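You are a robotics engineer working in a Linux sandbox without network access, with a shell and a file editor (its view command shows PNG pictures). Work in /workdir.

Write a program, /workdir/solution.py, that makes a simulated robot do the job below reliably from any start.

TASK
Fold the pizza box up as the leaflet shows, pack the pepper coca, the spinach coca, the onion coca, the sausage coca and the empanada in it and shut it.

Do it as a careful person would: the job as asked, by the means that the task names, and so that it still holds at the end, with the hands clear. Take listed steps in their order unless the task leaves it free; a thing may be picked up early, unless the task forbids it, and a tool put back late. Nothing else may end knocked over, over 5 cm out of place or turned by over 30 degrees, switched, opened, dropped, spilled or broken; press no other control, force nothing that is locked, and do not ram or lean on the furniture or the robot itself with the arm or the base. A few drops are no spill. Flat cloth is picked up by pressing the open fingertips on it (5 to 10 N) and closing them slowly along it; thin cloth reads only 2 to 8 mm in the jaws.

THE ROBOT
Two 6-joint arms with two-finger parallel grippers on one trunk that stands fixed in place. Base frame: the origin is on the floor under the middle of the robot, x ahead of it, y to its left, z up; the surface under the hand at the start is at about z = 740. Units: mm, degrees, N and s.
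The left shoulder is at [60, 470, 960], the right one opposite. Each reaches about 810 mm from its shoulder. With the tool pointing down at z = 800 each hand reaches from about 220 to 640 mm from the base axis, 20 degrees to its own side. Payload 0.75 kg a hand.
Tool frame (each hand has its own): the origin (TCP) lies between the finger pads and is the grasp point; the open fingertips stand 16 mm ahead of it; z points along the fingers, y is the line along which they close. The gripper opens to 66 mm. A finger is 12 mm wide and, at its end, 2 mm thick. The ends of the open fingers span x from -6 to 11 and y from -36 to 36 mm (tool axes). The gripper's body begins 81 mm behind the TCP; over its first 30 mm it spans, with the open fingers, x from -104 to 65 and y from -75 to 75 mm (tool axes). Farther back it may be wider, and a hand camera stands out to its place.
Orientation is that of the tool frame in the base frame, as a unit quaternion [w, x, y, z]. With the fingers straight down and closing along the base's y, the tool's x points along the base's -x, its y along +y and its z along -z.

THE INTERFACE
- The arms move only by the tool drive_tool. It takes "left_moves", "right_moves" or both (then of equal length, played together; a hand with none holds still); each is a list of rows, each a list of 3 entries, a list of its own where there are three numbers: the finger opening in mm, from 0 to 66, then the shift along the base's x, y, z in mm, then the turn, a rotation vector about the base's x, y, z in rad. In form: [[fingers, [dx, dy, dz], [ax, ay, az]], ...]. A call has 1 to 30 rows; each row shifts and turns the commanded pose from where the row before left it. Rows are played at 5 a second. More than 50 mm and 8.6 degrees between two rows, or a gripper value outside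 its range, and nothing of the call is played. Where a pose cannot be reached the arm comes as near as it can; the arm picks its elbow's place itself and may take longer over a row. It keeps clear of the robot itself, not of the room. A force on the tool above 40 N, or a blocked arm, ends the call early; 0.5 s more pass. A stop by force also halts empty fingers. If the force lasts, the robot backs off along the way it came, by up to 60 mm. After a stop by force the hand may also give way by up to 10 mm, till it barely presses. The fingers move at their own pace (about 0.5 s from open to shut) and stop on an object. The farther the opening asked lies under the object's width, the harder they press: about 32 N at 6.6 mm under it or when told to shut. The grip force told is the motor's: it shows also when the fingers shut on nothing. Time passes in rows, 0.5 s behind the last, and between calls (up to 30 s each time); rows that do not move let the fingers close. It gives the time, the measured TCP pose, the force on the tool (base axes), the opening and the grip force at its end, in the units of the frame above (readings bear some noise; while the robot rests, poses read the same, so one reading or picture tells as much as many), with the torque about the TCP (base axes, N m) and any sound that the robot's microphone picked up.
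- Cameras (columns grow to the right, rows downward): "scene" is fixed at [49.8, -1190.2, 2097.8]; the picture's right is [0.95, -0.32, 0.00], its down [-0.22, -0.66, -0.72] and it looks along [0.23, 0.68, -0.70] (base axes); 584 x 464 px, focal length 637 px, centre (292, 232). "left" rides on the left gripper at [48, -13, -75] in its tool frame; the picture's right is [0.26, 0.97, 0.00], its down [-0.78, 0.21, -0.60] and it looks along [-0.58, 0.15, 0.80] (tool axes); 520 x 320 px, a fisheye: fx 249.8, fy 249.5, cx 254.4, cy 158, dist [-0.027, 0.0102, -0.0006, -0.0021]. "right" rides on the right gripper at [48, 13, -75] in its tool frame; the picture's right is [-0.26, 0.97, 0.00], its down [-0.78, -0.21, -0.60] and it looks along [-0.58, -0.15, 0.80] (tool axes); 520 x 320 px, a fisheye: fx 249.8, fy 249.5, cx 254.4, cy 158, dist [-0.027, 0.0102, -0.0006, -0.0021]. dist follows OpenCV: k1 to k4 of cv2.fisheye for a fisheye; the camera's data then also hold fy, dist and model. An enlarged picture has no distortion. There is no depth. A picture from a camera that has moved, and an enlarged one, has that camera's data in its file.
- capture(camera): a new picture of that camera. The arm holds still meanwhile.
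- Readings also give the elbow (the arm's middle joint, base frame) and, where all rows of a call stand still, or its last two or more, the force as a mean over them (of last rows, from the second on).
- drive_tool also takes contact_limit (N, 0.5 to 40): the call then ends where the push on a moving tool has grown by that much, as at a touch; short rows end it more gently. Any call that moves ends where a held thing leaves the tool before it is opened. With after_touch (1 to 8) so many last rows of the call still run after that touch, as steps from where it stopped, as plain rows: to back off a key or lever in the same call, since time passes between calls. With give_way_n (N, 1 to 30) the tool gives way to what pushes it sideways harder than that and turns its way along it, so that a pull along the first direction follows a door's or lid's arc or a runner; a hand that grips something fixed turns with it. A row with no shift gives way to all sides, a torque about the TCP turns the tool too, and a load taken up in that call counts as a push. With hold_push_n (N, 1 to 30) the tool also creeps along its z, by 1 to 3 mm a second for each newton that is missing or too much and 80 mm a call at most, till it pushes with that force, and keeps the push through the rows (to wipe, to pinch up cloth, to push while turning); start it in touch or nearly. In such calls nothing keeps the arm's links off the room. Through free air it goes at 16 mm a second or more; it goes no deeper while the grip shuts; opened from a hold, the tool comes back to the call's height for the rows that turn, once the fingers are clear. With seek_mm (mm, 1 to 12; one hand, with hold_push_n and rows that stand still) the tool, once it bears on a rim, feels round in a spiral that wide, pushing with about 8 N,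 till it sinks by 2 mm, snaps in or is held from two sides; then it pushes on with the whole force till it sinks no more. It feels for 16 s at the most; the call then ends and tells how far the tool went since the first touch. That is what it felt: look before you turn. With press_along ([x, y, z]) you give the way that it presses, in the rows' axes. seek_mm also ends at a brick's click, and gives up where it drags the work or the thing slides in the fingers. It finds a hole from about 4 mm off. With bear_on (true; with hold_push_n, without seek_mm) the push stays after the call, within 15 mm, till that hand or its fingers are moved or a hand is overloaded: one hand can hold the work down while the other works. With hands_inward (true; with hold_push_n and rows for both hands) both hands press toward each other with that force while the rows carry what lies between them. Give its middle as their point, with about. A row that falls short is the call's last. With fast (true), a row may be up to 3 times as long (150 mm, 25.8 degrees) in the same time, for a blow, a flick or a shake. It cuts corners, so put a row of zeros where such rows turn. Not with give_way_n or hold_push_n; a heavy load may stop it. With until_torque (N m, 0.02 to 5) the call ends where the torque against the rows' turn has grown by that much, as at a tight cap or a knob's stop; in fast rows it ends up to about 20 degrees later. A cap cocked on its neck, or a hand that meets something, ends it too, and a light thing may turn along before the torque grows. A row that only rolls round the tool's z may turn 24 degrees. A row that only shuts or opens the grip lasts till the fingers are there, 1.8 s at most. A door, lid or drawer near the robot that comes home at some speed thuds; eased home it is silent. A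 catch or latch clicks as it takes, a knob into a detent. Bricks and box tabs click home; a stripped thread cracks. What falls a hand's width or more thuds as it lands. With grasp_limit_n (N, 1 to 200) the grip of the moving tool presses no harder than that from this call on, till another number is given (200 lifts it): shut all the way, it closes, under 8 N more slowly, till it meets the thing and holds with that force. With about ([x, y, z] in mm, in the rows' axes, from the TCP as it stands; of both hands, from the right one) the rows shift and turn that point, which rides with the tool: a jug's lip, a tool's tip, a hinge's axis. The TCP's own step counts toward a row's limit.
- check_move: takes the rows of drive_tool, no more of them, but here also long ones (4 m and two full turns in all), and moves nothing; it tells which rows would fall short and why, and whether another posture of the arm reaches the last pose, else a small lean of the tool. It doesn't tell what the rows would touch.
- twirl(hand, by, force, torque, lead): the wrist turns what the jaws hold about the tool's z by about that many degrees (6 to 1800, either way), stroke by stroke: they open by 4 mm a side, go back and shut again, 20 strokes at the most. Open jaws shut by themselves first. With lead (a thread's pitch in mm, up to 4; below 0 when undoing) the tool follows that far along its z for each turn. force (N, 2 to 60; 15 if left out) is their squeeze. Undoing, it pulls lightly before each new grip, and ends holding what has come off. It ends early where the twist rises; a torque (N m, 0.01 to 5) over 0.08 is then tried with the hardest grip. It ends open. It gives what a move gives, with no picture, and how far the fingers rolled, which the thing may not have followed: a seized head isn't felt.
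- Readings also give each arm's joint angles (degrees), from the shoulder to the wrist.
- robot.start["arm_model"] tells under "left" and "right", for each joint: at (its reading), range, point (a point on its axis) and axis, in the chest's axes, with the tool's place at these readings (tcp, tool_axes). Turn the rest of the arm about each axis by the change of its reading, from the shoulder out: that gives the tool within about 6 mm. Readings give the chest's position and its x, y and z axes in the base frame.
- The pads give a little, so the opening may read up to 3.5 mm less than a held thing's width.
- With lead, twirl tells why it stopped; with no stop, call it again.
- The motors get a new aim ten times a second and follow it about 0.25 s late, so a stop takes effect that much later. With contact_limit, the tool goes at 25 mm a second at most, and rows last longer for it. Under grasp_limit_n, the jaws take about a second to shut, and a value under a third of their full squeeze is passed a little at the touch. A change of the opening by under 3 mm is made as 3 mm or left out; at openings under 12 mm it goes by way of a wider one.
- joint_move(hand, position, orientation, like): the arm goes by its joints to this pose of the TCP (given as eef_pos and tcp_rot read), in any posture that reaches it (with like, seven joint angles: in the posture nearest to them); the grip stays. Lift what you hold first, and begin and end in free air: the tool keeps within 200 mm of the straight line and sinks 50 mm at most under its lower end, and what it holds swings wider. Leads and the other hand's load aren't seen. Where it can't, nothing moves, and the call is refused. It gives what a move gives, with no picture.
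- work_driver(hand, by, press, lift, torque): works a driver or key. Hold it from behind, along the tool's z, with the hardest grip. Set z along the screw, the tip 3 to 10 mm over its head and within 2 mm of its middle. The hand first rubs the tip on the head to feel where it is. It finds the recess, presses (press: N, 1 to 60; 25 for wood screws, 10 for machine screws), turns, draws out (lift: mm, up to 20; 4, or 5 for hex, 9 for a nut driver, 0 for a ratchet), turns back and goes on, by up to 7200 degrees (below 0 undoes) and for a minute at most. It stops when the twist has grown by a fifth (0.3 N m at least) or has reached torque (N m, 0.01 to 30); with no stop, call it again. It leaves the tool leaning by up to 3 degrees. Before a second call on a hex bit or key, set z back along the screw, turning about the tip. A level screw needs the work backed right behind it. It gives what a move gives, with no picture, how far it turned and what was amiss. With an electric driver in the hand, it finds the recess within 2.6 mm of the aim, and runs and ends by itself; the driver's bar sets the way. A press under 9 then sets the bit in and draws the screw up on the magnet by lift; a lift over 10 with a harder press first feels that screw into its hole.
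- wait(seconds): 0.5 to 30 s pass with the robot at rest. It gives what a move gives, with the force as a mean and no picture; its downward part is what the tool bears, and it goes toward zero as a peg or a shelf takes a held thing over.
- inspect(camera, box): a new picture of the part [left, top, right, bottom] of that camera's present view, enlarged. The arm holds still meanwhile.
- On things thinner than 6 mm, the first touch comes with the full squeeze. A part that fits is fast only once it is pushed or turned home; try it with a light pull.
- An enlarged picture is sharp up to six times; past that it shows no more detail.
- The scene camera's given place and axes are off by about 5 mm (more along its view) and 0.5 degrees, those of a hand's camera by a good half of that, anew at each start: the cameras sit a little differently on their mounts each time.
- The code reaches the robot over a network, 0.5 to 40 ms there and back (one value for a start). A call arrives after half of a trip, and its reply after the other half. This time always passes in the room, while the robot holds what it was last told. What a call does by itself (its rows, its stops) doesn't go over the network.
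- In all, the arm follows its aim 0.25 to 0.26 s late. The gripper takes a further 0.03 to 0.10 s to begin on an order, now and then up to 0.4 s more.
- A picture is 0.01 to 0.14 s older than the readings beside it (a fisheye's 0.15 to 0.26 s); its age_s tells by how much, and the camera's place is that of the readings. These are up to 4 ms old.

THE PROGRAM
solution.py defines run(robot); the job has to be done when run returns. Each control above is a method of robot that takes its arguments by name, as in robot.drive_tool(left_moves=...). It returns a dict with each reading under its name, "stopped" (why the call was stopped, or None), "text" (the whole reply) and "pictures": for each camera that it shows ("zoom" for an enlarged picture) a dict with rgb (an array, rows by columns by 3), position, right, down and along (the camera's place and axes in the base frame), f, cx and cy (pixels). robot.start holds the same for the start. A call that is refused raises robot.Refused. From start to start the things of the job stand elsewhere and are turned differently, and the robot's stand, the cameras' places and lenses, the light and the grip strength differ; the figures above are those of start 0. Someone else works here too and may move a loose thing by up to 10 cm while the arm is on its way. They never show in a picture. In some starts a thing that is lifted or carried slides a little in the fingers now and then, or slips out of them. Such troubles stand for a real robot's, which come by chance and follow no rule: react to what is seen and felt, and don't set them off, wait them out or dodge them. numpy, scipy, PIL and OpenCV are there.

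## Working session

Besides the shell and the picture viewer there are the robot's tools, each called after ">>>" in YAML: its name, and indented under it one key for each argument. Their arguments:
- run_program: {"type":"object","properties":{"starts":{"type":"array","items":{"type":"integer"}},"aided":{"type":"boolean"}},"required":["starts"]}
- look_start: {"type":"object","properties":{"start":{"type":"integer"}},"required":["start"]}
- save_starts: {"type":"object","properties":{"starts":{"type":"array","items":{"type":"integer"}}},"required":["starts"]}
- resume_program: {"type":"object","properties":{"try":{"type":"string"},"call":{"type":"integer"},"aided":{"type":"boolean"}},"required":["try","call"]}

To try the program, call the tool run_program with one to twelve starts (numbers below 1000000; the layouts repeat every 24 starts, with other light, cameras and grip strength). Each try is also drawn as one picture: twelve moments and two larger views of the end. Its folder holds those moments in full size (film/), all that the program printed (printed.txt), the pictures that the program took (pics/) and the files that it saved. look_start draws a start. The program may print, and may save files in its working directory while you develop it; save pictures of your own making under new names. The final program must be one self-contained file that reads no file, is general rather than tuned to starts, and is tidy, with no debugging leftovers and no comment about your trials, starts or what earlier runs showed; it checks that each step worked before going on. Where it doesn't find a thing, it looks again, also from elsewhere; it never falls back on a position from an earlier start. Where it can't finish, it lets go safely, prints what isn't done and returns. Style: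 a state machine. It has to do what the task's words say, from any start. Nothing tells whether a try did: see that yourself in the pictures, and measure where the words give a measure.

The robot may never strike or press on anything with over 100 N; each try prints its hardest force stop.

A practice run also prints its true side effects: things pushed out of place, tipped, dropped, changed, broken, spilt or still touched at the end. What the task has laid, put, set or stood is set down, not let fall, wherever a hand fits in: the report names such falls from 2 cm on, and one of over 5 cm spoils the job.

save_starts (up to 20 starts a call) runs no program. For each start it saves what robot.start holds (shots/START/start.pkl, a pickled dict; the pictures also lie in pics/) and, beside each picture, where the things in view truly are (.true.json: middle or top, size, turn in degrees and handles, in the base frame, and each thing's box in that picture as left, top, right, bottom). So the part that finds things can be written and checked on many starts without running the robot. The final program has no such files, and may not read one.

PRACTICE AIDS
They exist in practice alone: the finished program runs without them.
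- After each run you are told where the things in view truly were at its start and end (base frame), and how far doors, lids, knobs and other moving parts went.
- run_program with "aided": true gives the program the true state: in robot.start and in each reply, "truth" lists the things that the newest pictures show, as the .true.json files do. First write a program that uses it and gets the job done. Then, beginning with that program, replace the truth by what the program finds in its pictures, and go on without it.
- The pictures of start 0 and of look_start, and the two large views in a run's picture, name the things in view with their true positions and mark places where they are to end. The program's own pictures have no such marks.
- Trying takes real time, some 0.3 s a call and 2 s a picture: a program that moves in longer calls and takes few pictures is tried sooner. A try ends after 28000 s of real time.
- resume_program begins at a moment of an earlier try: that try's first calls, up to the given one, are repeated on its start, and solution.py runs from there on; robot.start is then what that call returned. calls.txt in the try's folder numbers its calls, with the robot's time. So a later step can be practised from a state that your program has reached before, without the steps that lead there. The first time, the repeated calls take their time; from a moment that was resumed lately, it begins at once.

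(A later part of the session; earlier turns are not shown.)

```bash
cd /workdir && ls && wc -l src/*.py dev/*.py
```

```text
__pycache__
b.sh
dev
last.sh
mont.py
p.sh
pics
runs
shots
solution.py
src
start0
view
   137 src/a_math.py
   157 src/b_card.py
   228 src/c_arm.py
   305 src/d_vision.py
   135 src/e_room.py
   142 src/f_rig.py
   365 src/g_skills.py
   158 src/z_job.py
    23 dev/an1.py
    18 dev/an2.py
    18 dev/an3.py
    21 dev/an4.py
    12 dev/an5.py
    14 dev/cal1.py
    20 dev/cal2.py
    14 dev/cal3.py
    35 dev/cal4.py
    46 dev/cal5.py
    27 dev/drag.py
    25 dev/e1.py
    22 dev/e10.py
    48 dev/e11.py
    37 dev/e12.py
     8 dev/e13.py
    26 dev/e14.py
    19 dev/e15.py
    13 dev/e16.py
    25 dev/e17.py
    23 dev/e18.py
    27 dev/e19.py
    23 dev/e2.py
    24 dev/e20.py
     5 dev/e21.py
    22 dev/e22.py
    32 dev/e23.py
    29 dev/e24.py
     6 dev/e25.py
     5 dev/e26.py
    12 dev/e27.py
     8 dev/e28.py
     5 dev/e29.py
    28 dev/e3.py
     6 dev/e30.py
     9 dev/e31.py
     5 dev/e32.py
    18 dev/e33.py
    21 dev/e34.py
    31 dev/e35.py
    30 dev/e36.py
    33 dev/e37.py
    33 dev/e38.py
    33 dev/e39.py
    27 dev/e4.py
    12 dev/e5.py
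    21 dev/e6.py
    21 dev/e7.py
    10 dev/e8.py
    19 dev/e9.py
    23 dev/ear.py
    46 dev/fake.py
    88 dev/fold.py
    18 dev/fr.py
    34 dev/front.py
    26 dev/geom.py
    22 dev/lay.py
    34 dev/ld.py
     9 dev/lg.py
   135 dev/lib0.py
   155 dev/lib1.py
   305 dev/lib2.py
    38 dev/lid.py
    34 dev/model.py
    25 dev/plan.py
    80 dev/shim.py
    35 dev/shut.py
     7 dev/t1.py
    11 dev/top.py
    30 dev/tray.py
    70 dev/vis0.py
  3901 total
```

```bash
cd /workdir && cat src/a_math.py src/b_card.py
```

```text
"""Folds a pizza box from its flat blank, packs five pastries in it and shuts it.

The hand cameras keep track of the box's place and of the angle of each crease, and of how far the arms
truly are from their readings. A state machine picks each next step from what they see.
Units: mm, degrees, N. Poses are 4 x 4 matrices.
"""
import re
from collections import namedtuple
from itertools import product

import cv2
import numpy as np
from scipy import ndimage
from scipy.spatial import cKDTree
from scipy.spatial.transform import Rotation

X, Y, Z = np.eye(3)
NO_FORCE = np.zeros(3)
TABLE = 740.0
FINGERTIP = 16.0


class Stopped(Exception):
    """A move ended early."""


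class Stuck(Exception):
    """The job cannot go on."""


# ---------------------------------------------------------------- geometry

def sin(degrees):
    return np.sin(np.radians(degrees))


def cos(degrees):
    return np.cos(np.radians(degrees))


def bearing(y, x):
    return np.degrees(np.arctan2(y, x))


def wrapped(degrees):
    return (degrees + 180) % 360 - 180


def length(v):
    return np.linalg.norm(v, axis=-1)


def unit(v):
    v = np.asarray(v, float)
    return v / (length(v)[..., None] + 1e-12)


def capped(v, most):
    return v * min(1, most / (length(v) + 1e-9))


def turn(axis, degrees=1.0):
    return cv2.Rodrigues(np.radians(degrees) * np.asarray(axis, float))[0]


def pose(place=(0, 0, 0), rotation=np.eye(3)):
    T = np.eye(4)
    T[:3, :3], T[:3, 3] = rotation, place
    return T


def planar(places, z=TABLE):
    """The poses of things that lie at (x, y, yaw)."""
    x, y, yaw = np.moveaxis(np.asarray(places, float), -1, 0)
    T = np.tile(np.eye(4), np.shape(x) + (1, 1))
    T[..., 0, 0], T[..., 0, 1], T[..., 1, 0], T[..., 1, 1] = cos(yaw), -sin(yaw), sin(yaw), cos(yaw)
    T[..., 0, 3], T[..., 1, 3], T[..., 2, 3] = x, y, z
    return T


def inverse(T):
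    return np.linalg.inv(T)


def placed(T, points):
    """Points, or one point, carried by a pose or by each of many."""
    points = np.asarray(points, float)
    origin = T[..., :3, 3] if points.ndim == 1 else T[..., None, :3, 3]
    return points @ np.swapaxes(T[..., :3, :3], -1, -2) + origin


def difference(a, b):
    """The shift and the turn (a rotation vector in degrees) that take pose b to pose a."""
    return np.r_[a[:3, 3] - b[:3, 3], np.degrees(Rotation.from_matrix(a[:3, :3] @ b[:3, :3].T).as_rotvec())]


def nudged(T, change):
    return pose(T[:3, 3] + change[:3], turn(change[3:]) @ T[:3, :3])


def shifted(T, shift):
    return pose(T[:3, 3] + shift, T[:3, :3])


def backed(T, distance):
    """A tool pose drawn back along its fingers."""
    return shifted(T, -distance * T[:3, 2])


def swing(point, axis, degrees):
    R = turn(axis, degrees)
    return pose(point - R @ point, R)


def lean(toward, degrees):
    """Straight down, tipped toward a level direction."""
    return unit(toward) * sin(degrees) - Z * cos(degrees)


def attitude(along, closing):
    """The tool's rotation with the fingers along one direction and closing along another."""
    z = unit(along)
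    y = unit(closing - z * (closing @ z))
    return np.c_[np.cross(y, z), y, z]


def tip_at(point, R, y=0.0, x=2.5):
    """The tool's pose that puts the spot (x, y) of its fingertips' plane at a point."""
    return pose(point - R @ [x, y, FINGERTIP], R)


def grid(*axes):
    return np.stack(np.meshgrid(*axes, indexing="ij"), -1).reshape(-1, len(axes)).astype(float)


def rectangle(long, wide):
    return np.array([(1, 1, 0), (-1, 1, 0), (-1, -1, 0), (1, -1, 0)]) * [long / 2, wide / 2, 0]


# ---------------------------------------------------------------- the box
# Its frame: the origin on the table under the middle of the base, u across the box, v from the front to
# the lid. Each panel is given as it lies in the flat blank, with a point of its crease and the way out.

Panel = namedtuple("Panel", "parent crease out outline")
THICKNESS = 3.0
WALL = 51.2
SIDES = ("right side", "left side")
FRONT_EARS = ("right front ear", "left front ear")
BACK_EARS = ("right back ear", "left back ear")
WINGS = ("right lid wing", "left lid wing")
FRONT_CHAIN = ("front wall", "wall top", "inner wall")
FLAP = "lid flap"


def blank_panels():
    def strip(parent, v0, v1, half0, half1):
        outline = np.array([(half0, v0), (half1, v1), (-half1, v1), (-half0, v0)])
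        return Panel(parent, Y * v0, Y * np.sign(v1 - v0), outline)

    panels = {
        "base": strip(None, -91.5, 91.5, 101.5, 101.5),
        "front wall": strip("base", -91.5, -142.7, 102, 102),
        "wall top": strip("front wall", -142.7, -149.2, 98, 98),
        "inner wall": strip("wall top", -149.2, -199.8, 98, 95),
        "back wall": strip("base", 91.5, 142.7, 102, 102),
        "lid": strip("back wall", 142.7, 315.6, 97, 97),
        FLAP: strip("lid", 315.6, 357.6, 92, 80)}
    side = np.array([(101.5, -88.2), (152.7, -88.2), (152.7, 88.2), (101.5, 88.2)])
    ear = np.array([(104.5, 88.2), (150.9, 88.2), (150.9, 127), (141, 146.8), (104.5, 146.8)])
    wing = np.array([(97, 149), (108, 152), (116, 159), (124, 169), (132, 182), (139, 196), (139, 292.5), (97, 308)])
    for k, u in enumerate((1, -1)):
        panels[SIDES[k]] = Panel("base", X * u * 101.5, X * u, side * [u, 1])
        panels[WINGS[k]] = Panel("lid", np.array([u * 97, 245, 0.0]), X * u, wing * [u, 1])
        for names, v in ((FRONT_EARS, -1), (BACK_EARS, 1)):
            panels[names[k]] = Panel(SIDES[k], np.array([u * 101.5, v * 88.2, 0]), Y * v, ear * [u, v])
    return panels


PANELS = blank_panels()
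CREASES = list(PANELS)[1:]
SLOTS = [np.array([(37, -87), (74, -87), (74, -83), (37, -83)]) * [u, 1.0] for u in (1, -1)]
TABS = [np.array([(38.5, -202.4), (71.5, -202.4), (71.5, -199), (38.5, -199)]) * [u, 1.0] for u in (1, -1)]


def panel_poses(angles):
    """For each panel the pose that takes it from the flat blank's middle plane to where it is folded."""
    poses = {"base": pose(Z * THICKNESS / 2)}
    for name in CREASES:
        panel = PANELS[name]
        poses[name] = poses[panel.parent] @ swing(panel.crease, np.cross(panel.out, Z), angles.get(name, 0))
    return poses


def hangs_on(name, crease):
    return name is not None and (name == crease or hangs_on(PANELS[name].parent, crease))


def filled(outline, spacing=8):
    """Points all over a flat panel."""
    corners = outline.astype(np.float32)
    inner = [p for p in grid(*map(np.arange, corners.min(0), corners.max(0), (spacing, spacing)))
             if cv2.pointPolygonTest(corners, tuple(p), False) > 0]
    rim = [np.linspace(a, b, int(length(a - b) / 5) + 2) for a, b in zip(outline, np.roll(outline, 1, 0))]
    return np.pad(np.vstack(inner + rim), ((0, 0), (0, 1)))


PANEL_POINTS = {name: filled(panel.outline) for name, panel in PANELS.items()}


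def card_points(angles, but=()):
    return np.vstack([placed(T, PANEL_POINTS[name]) for name, T in panel_poses(angles).items() if name not in but])


def card_corners(angles):
    return np.vstack([placed(T, np.pad(PANELS[name].outline, ((0, 0), (0, 1))))
                      for name, T in panel_poses(angles).items()])


def springback(bent):
    """Where a crease comes to rest after it was bent this far."""
    return np.maximum(0.63 * bent - 10.5, 0)


class Solid:
    """The box as slabs with white faces and brown cut edges, to tell which edges a camera can see."""
    BROWN, WHITE, PRINTED = 0, 1, 2
    MOST_FACES = 10

    def __init__(self):
        slabs = [(name, panel.outline, THICKNESS / 2, False) for name, panel in PANELS.items()]
        slabs += [("inner wall", tab, THICKNESS / 2, False) for tab in TABS]
        slabs += [("base", slot, THICKNESS / 2 + 0.05, True) for slot in SLOTS]
        self.owners = [list(PANELS).index(slab[0]) for slab in slabs]
        self.planes = np.tile([0, 0, 1, -1e4], (len(slabs), self.MOST_FACES, 1))
        self.colours = np.zeros(self.planes.shape[:2], int)
        samples = []
        for k, (name, outline, half, is_hole) in enumerate(slabs):
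            self.planes[k, :2] = [0, 0, 1, -half], [0, 0, -1, -half]
            if not is_hole:
                self.colours[k, :2] = self.WHITE, self.PRINTED if name == "lid" else self.WHITE
            corners = np.pad(outline, ((0, 0), (0, 1)))
            for face, (a, b) in enumerate(zip(corners, np.roll(corners, 1, 0)), 2):
                normal = unit(np.cross(b - a, Z))
                normal *= np.sign(normal @ (a - corners.mean(0)))
                self.planes[k, face] = np.r_[normal, -normal @ a]
                creased = not is_hole and self.is_crease(name, a, b)
                self.colours[k, face] = self.WHITE if creased else self.BROWN
                count = int(length(b - a) / 6) + 1
                for share, z in product((np.arange(count) + 0.5) / count, (half,) if is_hole else (half, -half)):
                    samples.append((a + (b - a) * share + Z * z, unit(b - a), self.owners[k], 1.5 if creased else 0.25))
        self.points, self.tangents, self.panels, self.doubt = map(np.array, zip(*samples))
        self.turns_with = np.array([[hangs_on(name, crease) for crease in CREASES] for name in PANELS])

    @staticmethod
    def is_crease(name, a, b):
        return any(abs((np.array([a, b]) - panel.crease) @ panel.out).max() < 0.1
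                   for other, panel in PANELS.items() if name in (other, panel.parent))

    def cast(self, poses, origin, rays):
        """The colour that each ray meets, and how far away."""
        planes = (self.planes @ inverse(poses[self.owners])).astype(np.float32)
        height = planes[..., :3] @ origin.astype(np.float32) + planes[..., 3]
        slope = (rays.astype(np.float32) @ planes[..., :3].reshape(-1, 3).T).reshape((len(rays),) + height.shape)
        slope[slope == 0] = 1e-9
        reach = -height / slope
        entry = np.where(slope < 0, reach, 0)
        near, far = entry.max(2), np.where(slope > 0, reach, 1e6).min(2)
        near[(near >= far) | (near <= 0)] = 1e6
        each, slab = np.arange(len(rays)), near.argmin(1)
        depth = near[each, slab]
        return np.where(depth < 1e6, self.colours[slab, entry[each, slab].argmax(1)], self.BROWN), depth

    def edges(self, angles, origin, pixel, among=slice(None)):
        """The visible borders of white card: points, directions away from the white, and which samples."""
        poses = np.array(list(panel_poses(angles).values()))
        index = np.arange(len(self.points))[among]
        T = poses[self.panels[index]]
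        points = np.einsum("nij,nj->ni", T[:, :3, :3], self.points[index]) + T[:, :3, 3]
        rays = unit(points - origin)
        across = np.cross(rays, np.einsum("nij,nj->ni", T[:, :3, :3], self.tangents[index]))
        keep = (self.cast(poses, origin, rays)[1] > length(points - origin) - 0.8) & (length(across) > 0.3)
        index, points, rays, across = index[keep], points[keep], rays[keep], unit(across[keep])
        before, after = (self.cast(poses, origin, rays + across * pixel * side)[0] for side in (-0.6, 0.6))
        keep = before + after == self.WHITE
        return points[keep], (across * (before - after)[:, None])[keep], index[keep]

    @staticmethod
    def crease_axes(angles):
        poses = panel_poses(angles)
        return (np.array([placed(poses[name], PANELS[name].crease) for name in CREASES]),
                np.array([poses[name][:3, :3] @ np.cross(PANELS[name].out, Z) for name in CREASES]))


SOLID = Solid()
```

```bash
cd /workdir && cat src/c_arm.py
```

```text
# ---------------------------------------------------------------- the arms

UPPER_ARM, FOREARM, HAND, ELBOW_CRANK = 305.86, 300.0, 199.7, 11.236
JOINT_FRICTION = np.array([0.1, 0.68, 0.3, 0.2, 0.28, 0.2])
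JOINT_STIFFNESS = np.array([900, 5000, 4000, 200, 1300, 180.0])
OPEN = 66.0
DOWN = np.diag([-1.0, 1.0, -1.0])

Step = namedtuple("Step", "pose width force", defaults=(None, None, None))
Drive = namedtuple("Drive", "command aim lag width force")
STILL = Step()
RELAX = Step(force=NO_FORCE)


def block_points(*spans, spacing=14):
    points = grid(*[np.linspace(a, b, int((b - a) / spacing) + 2) for a, b in spans])
    return points[((points == points.min(0)) | (points == points.max(0))).any(1)]


def finger_points(width, side):
    """One wedge-shaped finger, in the tool's frame."""
    points = []
    for depth in np.linspace(0, 97, 14):
        taper = min(depth, 60) * 0.36
        for x, y in product(np.linspace(-4 - taper, 8 + taper, 4), (max(0, depth - 25) * 0.1, 2 + taper)):
            points.append((x, side * (width / 2 + y), FINGERTIP - depth))
    return np.array(points)


HAND_BLOCKS = [block_points((-22, 22), (-75, 75), (-111, -81)), block_points((36, 62), (-25, 25), (-88, -63)),
               block_points((-104, -40), (-21, 21), (-150, -95)), block_points((-35, 33), (-28, 28), (-215, -81))]
HAND_CORNERS = np.vstack([grid((-22, 22), (-75, 75), (-111, -81)), grid((-104, -40), (-21, 21), (-150, -95)),
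                          grid((62,), (-25, 25), (-88, -63)), grid((0,), (0,), (-215,))])
FINGER_CORNERS = np.vstack([grid((2.5,), (-35, 35), (FINGERTIP,)), grid((-15, 19), (-46, 46), (-14,)),
                            grid((-26, 30), (-57, 57), (-44,))])


def hand_parts(T, width):
    return [placed(T, part) for part in (finger_points(width, 1), finger_points(width, -1), *HAND_BLOCKS)]


class Linkage:
    """The kinematics of one arm: yaw, shoulder and elbow, then a roll, pitch, roll wrist."""

    def __init__(self, shoulder):
        self.shoulder = np.array(shoulder, float)

    def forward(self, q):
        """The tool's pose, and the points and axes of the joints."""
        upper = turn(Z, q[0]) @ turn(Y, q[1] + ELBOW_CRANK)
        fore = upper @ turn(Y, q[2] - ELBOW_CRANK)
        rolled = fore @ turn(Z, q[3])
        R = rolled @ turn(Y, q[4]) @ turn(Z, q[5])
        elbow = self.shoulder + UPPER_ARM * upper[:, 2]
        wrist = elbow + FOREARM * fore[:, 2]
        return (pose(wrist + HAND * R[:, 2], R), np.array([self.shoulder, self.shoulder, elbow, wrist, wrist, wrist]),
                np.array([Z, upper[:, 1], upper[:, 1], fore[:, 2], rolled[:, 1], R[:, 2]]))

    def pose(self, q):
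        return self.forward(q)[0]

    def tip_jacobian(self, q):
        """The fingertips' shift for each radian of each joint."""
        T, points, axes = self.forward(q)
        return np.cross(axes, placed(T, Z * FINGERTIP) - points).T

    def joints(self, T):
        """The joint angles for a pose, or for each of many. Out of reach, the elbow is straight."""
        wrist = T[..., :3, 3] - HAND * T[..., :3, 2] - self.shoulder
        out, up = length(wrist[..., :2]), wrist[..., 2]
        stretch = (out ** 2 + up ** 2 - UPPER_ARM ** 2 - FOREARM ** 2) / (2 * UPPER_ARM * FOREARM)
        bend = np.degrees(np.arccos(np.clip(stretch, -1, 1)))
        yaw = bearing(wrist[..., 1], wrist[..., 0])
        tilt = bearing(out, up) - bearing(FOREARM * sin(bend), UPPER_ARM + FOREARM * cos(bend))
        c, s, cy, sy = (v[..., None] for v in (cos(tilt + bend), sin(tilt + bend), cos(yaw), sin(yaw)))
        ahead, y = cy * T[..., 0, :3] + sy * T[..., 1, :3], cy * T[..., 1, :3] - sy * T[..., 0, :3]
        x, z = c * ahead - s * T[..., 2, :3], s * ahead + c * T[..., 2, :3]
        pitch = np.degrees(np.arccos(np.clip(z[..., 2], -1, 1)))
        return np.stack([yaw, tilt - ELBOW_CRANK, bend + ELBOW_CRANK, bearing(y[..., 2], x[..., 2]), pitch,
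                         bearing(z[..., 1], -z[..., 0])], -1)

    def joints_near(self, T, near):
        q = self.joints(T)
        both = near + wrapped(np.array([q, q * [1, 1, 1, 1, -1, 1] + [0, 0, 0, 180, 0, 180]]) - near)
        return both[abs(both - near).sum(1).argmin()]

    def parts(self, T, width):
        """Points on the fingers, the hand and the forearm."""
        elbow, wrist = self.forward(self.joints(T))[1][2:4]
        R = attitude(wrist - elbow, Z)
        ring = [32 * (R[:, 0] * cos(a) + R[:, 1] * sin(a)) for a in range(0, 360, 45)]
        forearm = np.linspace(elbow, wrist + 15 * R[:, 2], 14)[:, None] + ring
        return hand_parts(T, width) + [forearm.reshape(-1, 3)]


class Arm:
    """One soft arm. Poses given to it are true ones: it allows for its offsets, friction and give."""

    def __init__(self, rig, name):
        self.rig, self.name = rig, name
        self.side = 1 if name == "left" else -1
        self.linkage = Linkage((60, 470 * self.side, 960))
        self.drive = Drive(self.read_pose(), self.read_joints(), np.zeros(6), self.width, NO_FORCE)
        self.bias = np.zeros(6)
        self.fixed_lag = None

    def reading(self, what):
        return self.rig.reply[f"{self.name}_{what}"]

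    def read_pose(self):
        return pose(self.reading("eef_pos"), Rotation.from_quat(np.roll(self.reading("tcp_rot"), -1)).as_matrix())

    def read_joints(self):
        return self.linkage.joints(self.read_pose())

    @property
    def width(self):
        return float(np.clip(self.reading("width"), 0, OPEN))

    @property
    def felt(self):
        return np.array(self.reading("contact_force"))

    @property
    def offsets(self):
        return self.rig.tracker.offsets(self)

    @property
    def pose(self):
        return self.linkage.pose(self.read_joints() + self.offsets)

    @property
    def aim(self):
        return self.linkage.pose(self.drive.aim + self.offsets)

    @property
    def other(self):
        return self.rig.arms[self is self.rig.arms[0]]

    def outward(self, point):
        return unit((point - self.linkage.shoulder) * [1, 1, 0])

    def natural(self, point, tipped=0.0):
        """The rotation in which the arm reaches for a point with its wrist unrolled."""
        out = self.outward(point)
        return attitude(lean(out, tipped), np.cross(Z, out))

    def cloud(self, steps):
        return np.vstack([part for T, width in steps for part in self.linkage.parts(T, width)])

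    def ease(self, paths):
        """How far the joints stay from their limits along each path of poses; below 0 it cannot be played."""
        q = self.linkage.joints(paths) - self.offsets
        rolls = abs(np.unwrap(q[..., [3, 5]], period=360, axis=-2)).max(-1)
        return np.min([(67 - q[..., 1]) / 5, (q[..., 2] - 22) / 8, (150 - q[..., 2]) / 8, (q[..., 4] - 14) / 8,
                       (120 - q[..., 4]) / 5, (165 - rolls) / 10], axis=(0, -1))

    def miss(self):
        """How far the fingertips are from where they should be."""
        return placed(self.aim, Z * FINGERTIP) - placed(self.pose, Z * FINGERTIP)

    def force_to_arrive(self, axes=3, most=14.0):
        """The push that makes up for that miss; with two axes, only its level part."""
        J = self.linkage.tip_jacobian(self.read_joints())[:axes]
        give = np.radians(J / JOINT_STIFFNESS) @ J.T + 0.15 * np.eye(axes)
        force = self.drive.force.copy()
        force[:axes] = capped(force[:axes] + 0.85 * np.linalg.solve(give, self.miss()[:axes]), most)
        return force

    def fix_lag(self, start, end):
        """Keep the allowance for friction steady through a move in touch, so that the push does not jump."""
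        self.fixed_lag = 0.85 * np.clip(wrapped(self.linkage.joints(end) - self.linkage.joints(start)), -1, 1)

    def plan(self, steps, pace, spin):
        """The drive's state after each row on the way through these steps."""
        offsets, (_, q, lag, width, force) = self.offsets, self.drive
        here, states = self.aim, []
        for step in steps:
            goal = here if step.pose is None else step.pose
            push = force if step.force is None else step.force
            width = width if step.width is None else float(np.clip(step.width, 0, OPEN))
            way = difference(goal, here)
            count = int(np.ceil(max(length(way[:3]) / pace, length(way[3:]) / spin, length(push - force) / 5, 1) - 1e-6))
            for share in np.arange(1, count + 1) / count:
                last, q = q, self.linkage.joints_near(nudged(here, way * share), q + offsets) - offsets
                lag = np.clip(lag + (q - last) / 0.06, -1, 1) if self.fixed_lag is None else self.fixed_lag
                now = force + (push - force) * share
                lead = JOINT_FRICTION * lag + now @ self.linkage.tip_jacobian(q) / JOINT_STIFFNESS
                states.append(Drive(nudged(self.linkage.pose(q + lead), self.bias), q, lag, width, now))
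            here, force = goal, push
        return states

    def learn_bias(self):
        """In free air: take in how far from its command the arm has come to rest."""
        q = self.read_joints()
        rest = self.linkage.pose(q + JOINT_FRICTION * self.drive.lag)
        self.drive, self.bias = self.drive._replace(aim=q), difference(self.drive.command, rest)
        if length(self.bias[3:]) > 6:
            self.drive, self.bias = self.drive._replace(command=rest), np.zeros(6)

    def take_stop(self):
        """After a stop the command lies where the tool has got to."""
        here = self.read_pose()
        self.drive = Drive(here, self.linkage.joints(nudged(here, -self.bias)), np.zeros(6), self.drive.width, NO_FORCE)
        self.fixed_lag = None

    def take_shortfall(self):
        lead = difference(self.drive.command, self.linkage.pose(self.drive.aim))
        self.drive = self.drive._replace(command=nudged(self.read_pose(), lead), aim=self.read_joints())

    def route(self, goal, width=None, height=0.0):
        """Steps that rise, cross over while the joints turn the way their ranges allow, and come down."""
        start = self.aim
        q0, q1 = self.drive.aim + self.offsets, self.linkage.joints(goal)
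        level = max(start[2, 3], goal[2, 3], height)
        shares = np.linspace(0, 1, int(abs(q1 - q0).max() / 20) + 2)[0 if level > start[2, 3] + 3 else 1:]
        places = [np.r_[start[:2, 3] + (goal - start)[:2, 3] * share, level] for share in shares]
        steps = [Step(pose(place, self.linkage.pose(q0 + (q1 - q0) * share)[:3, :3]), width if share else None)
                 for place, share in zip(places, shares)]
        return steps + [Step(goal, width)]

    def move(self, *steps, **options):
        self.rig.move({self: steps}, **options)

    def glide(self, *steps, pace=45):
        self.move(*steps, pace=pace, spin=8, free=True)
```

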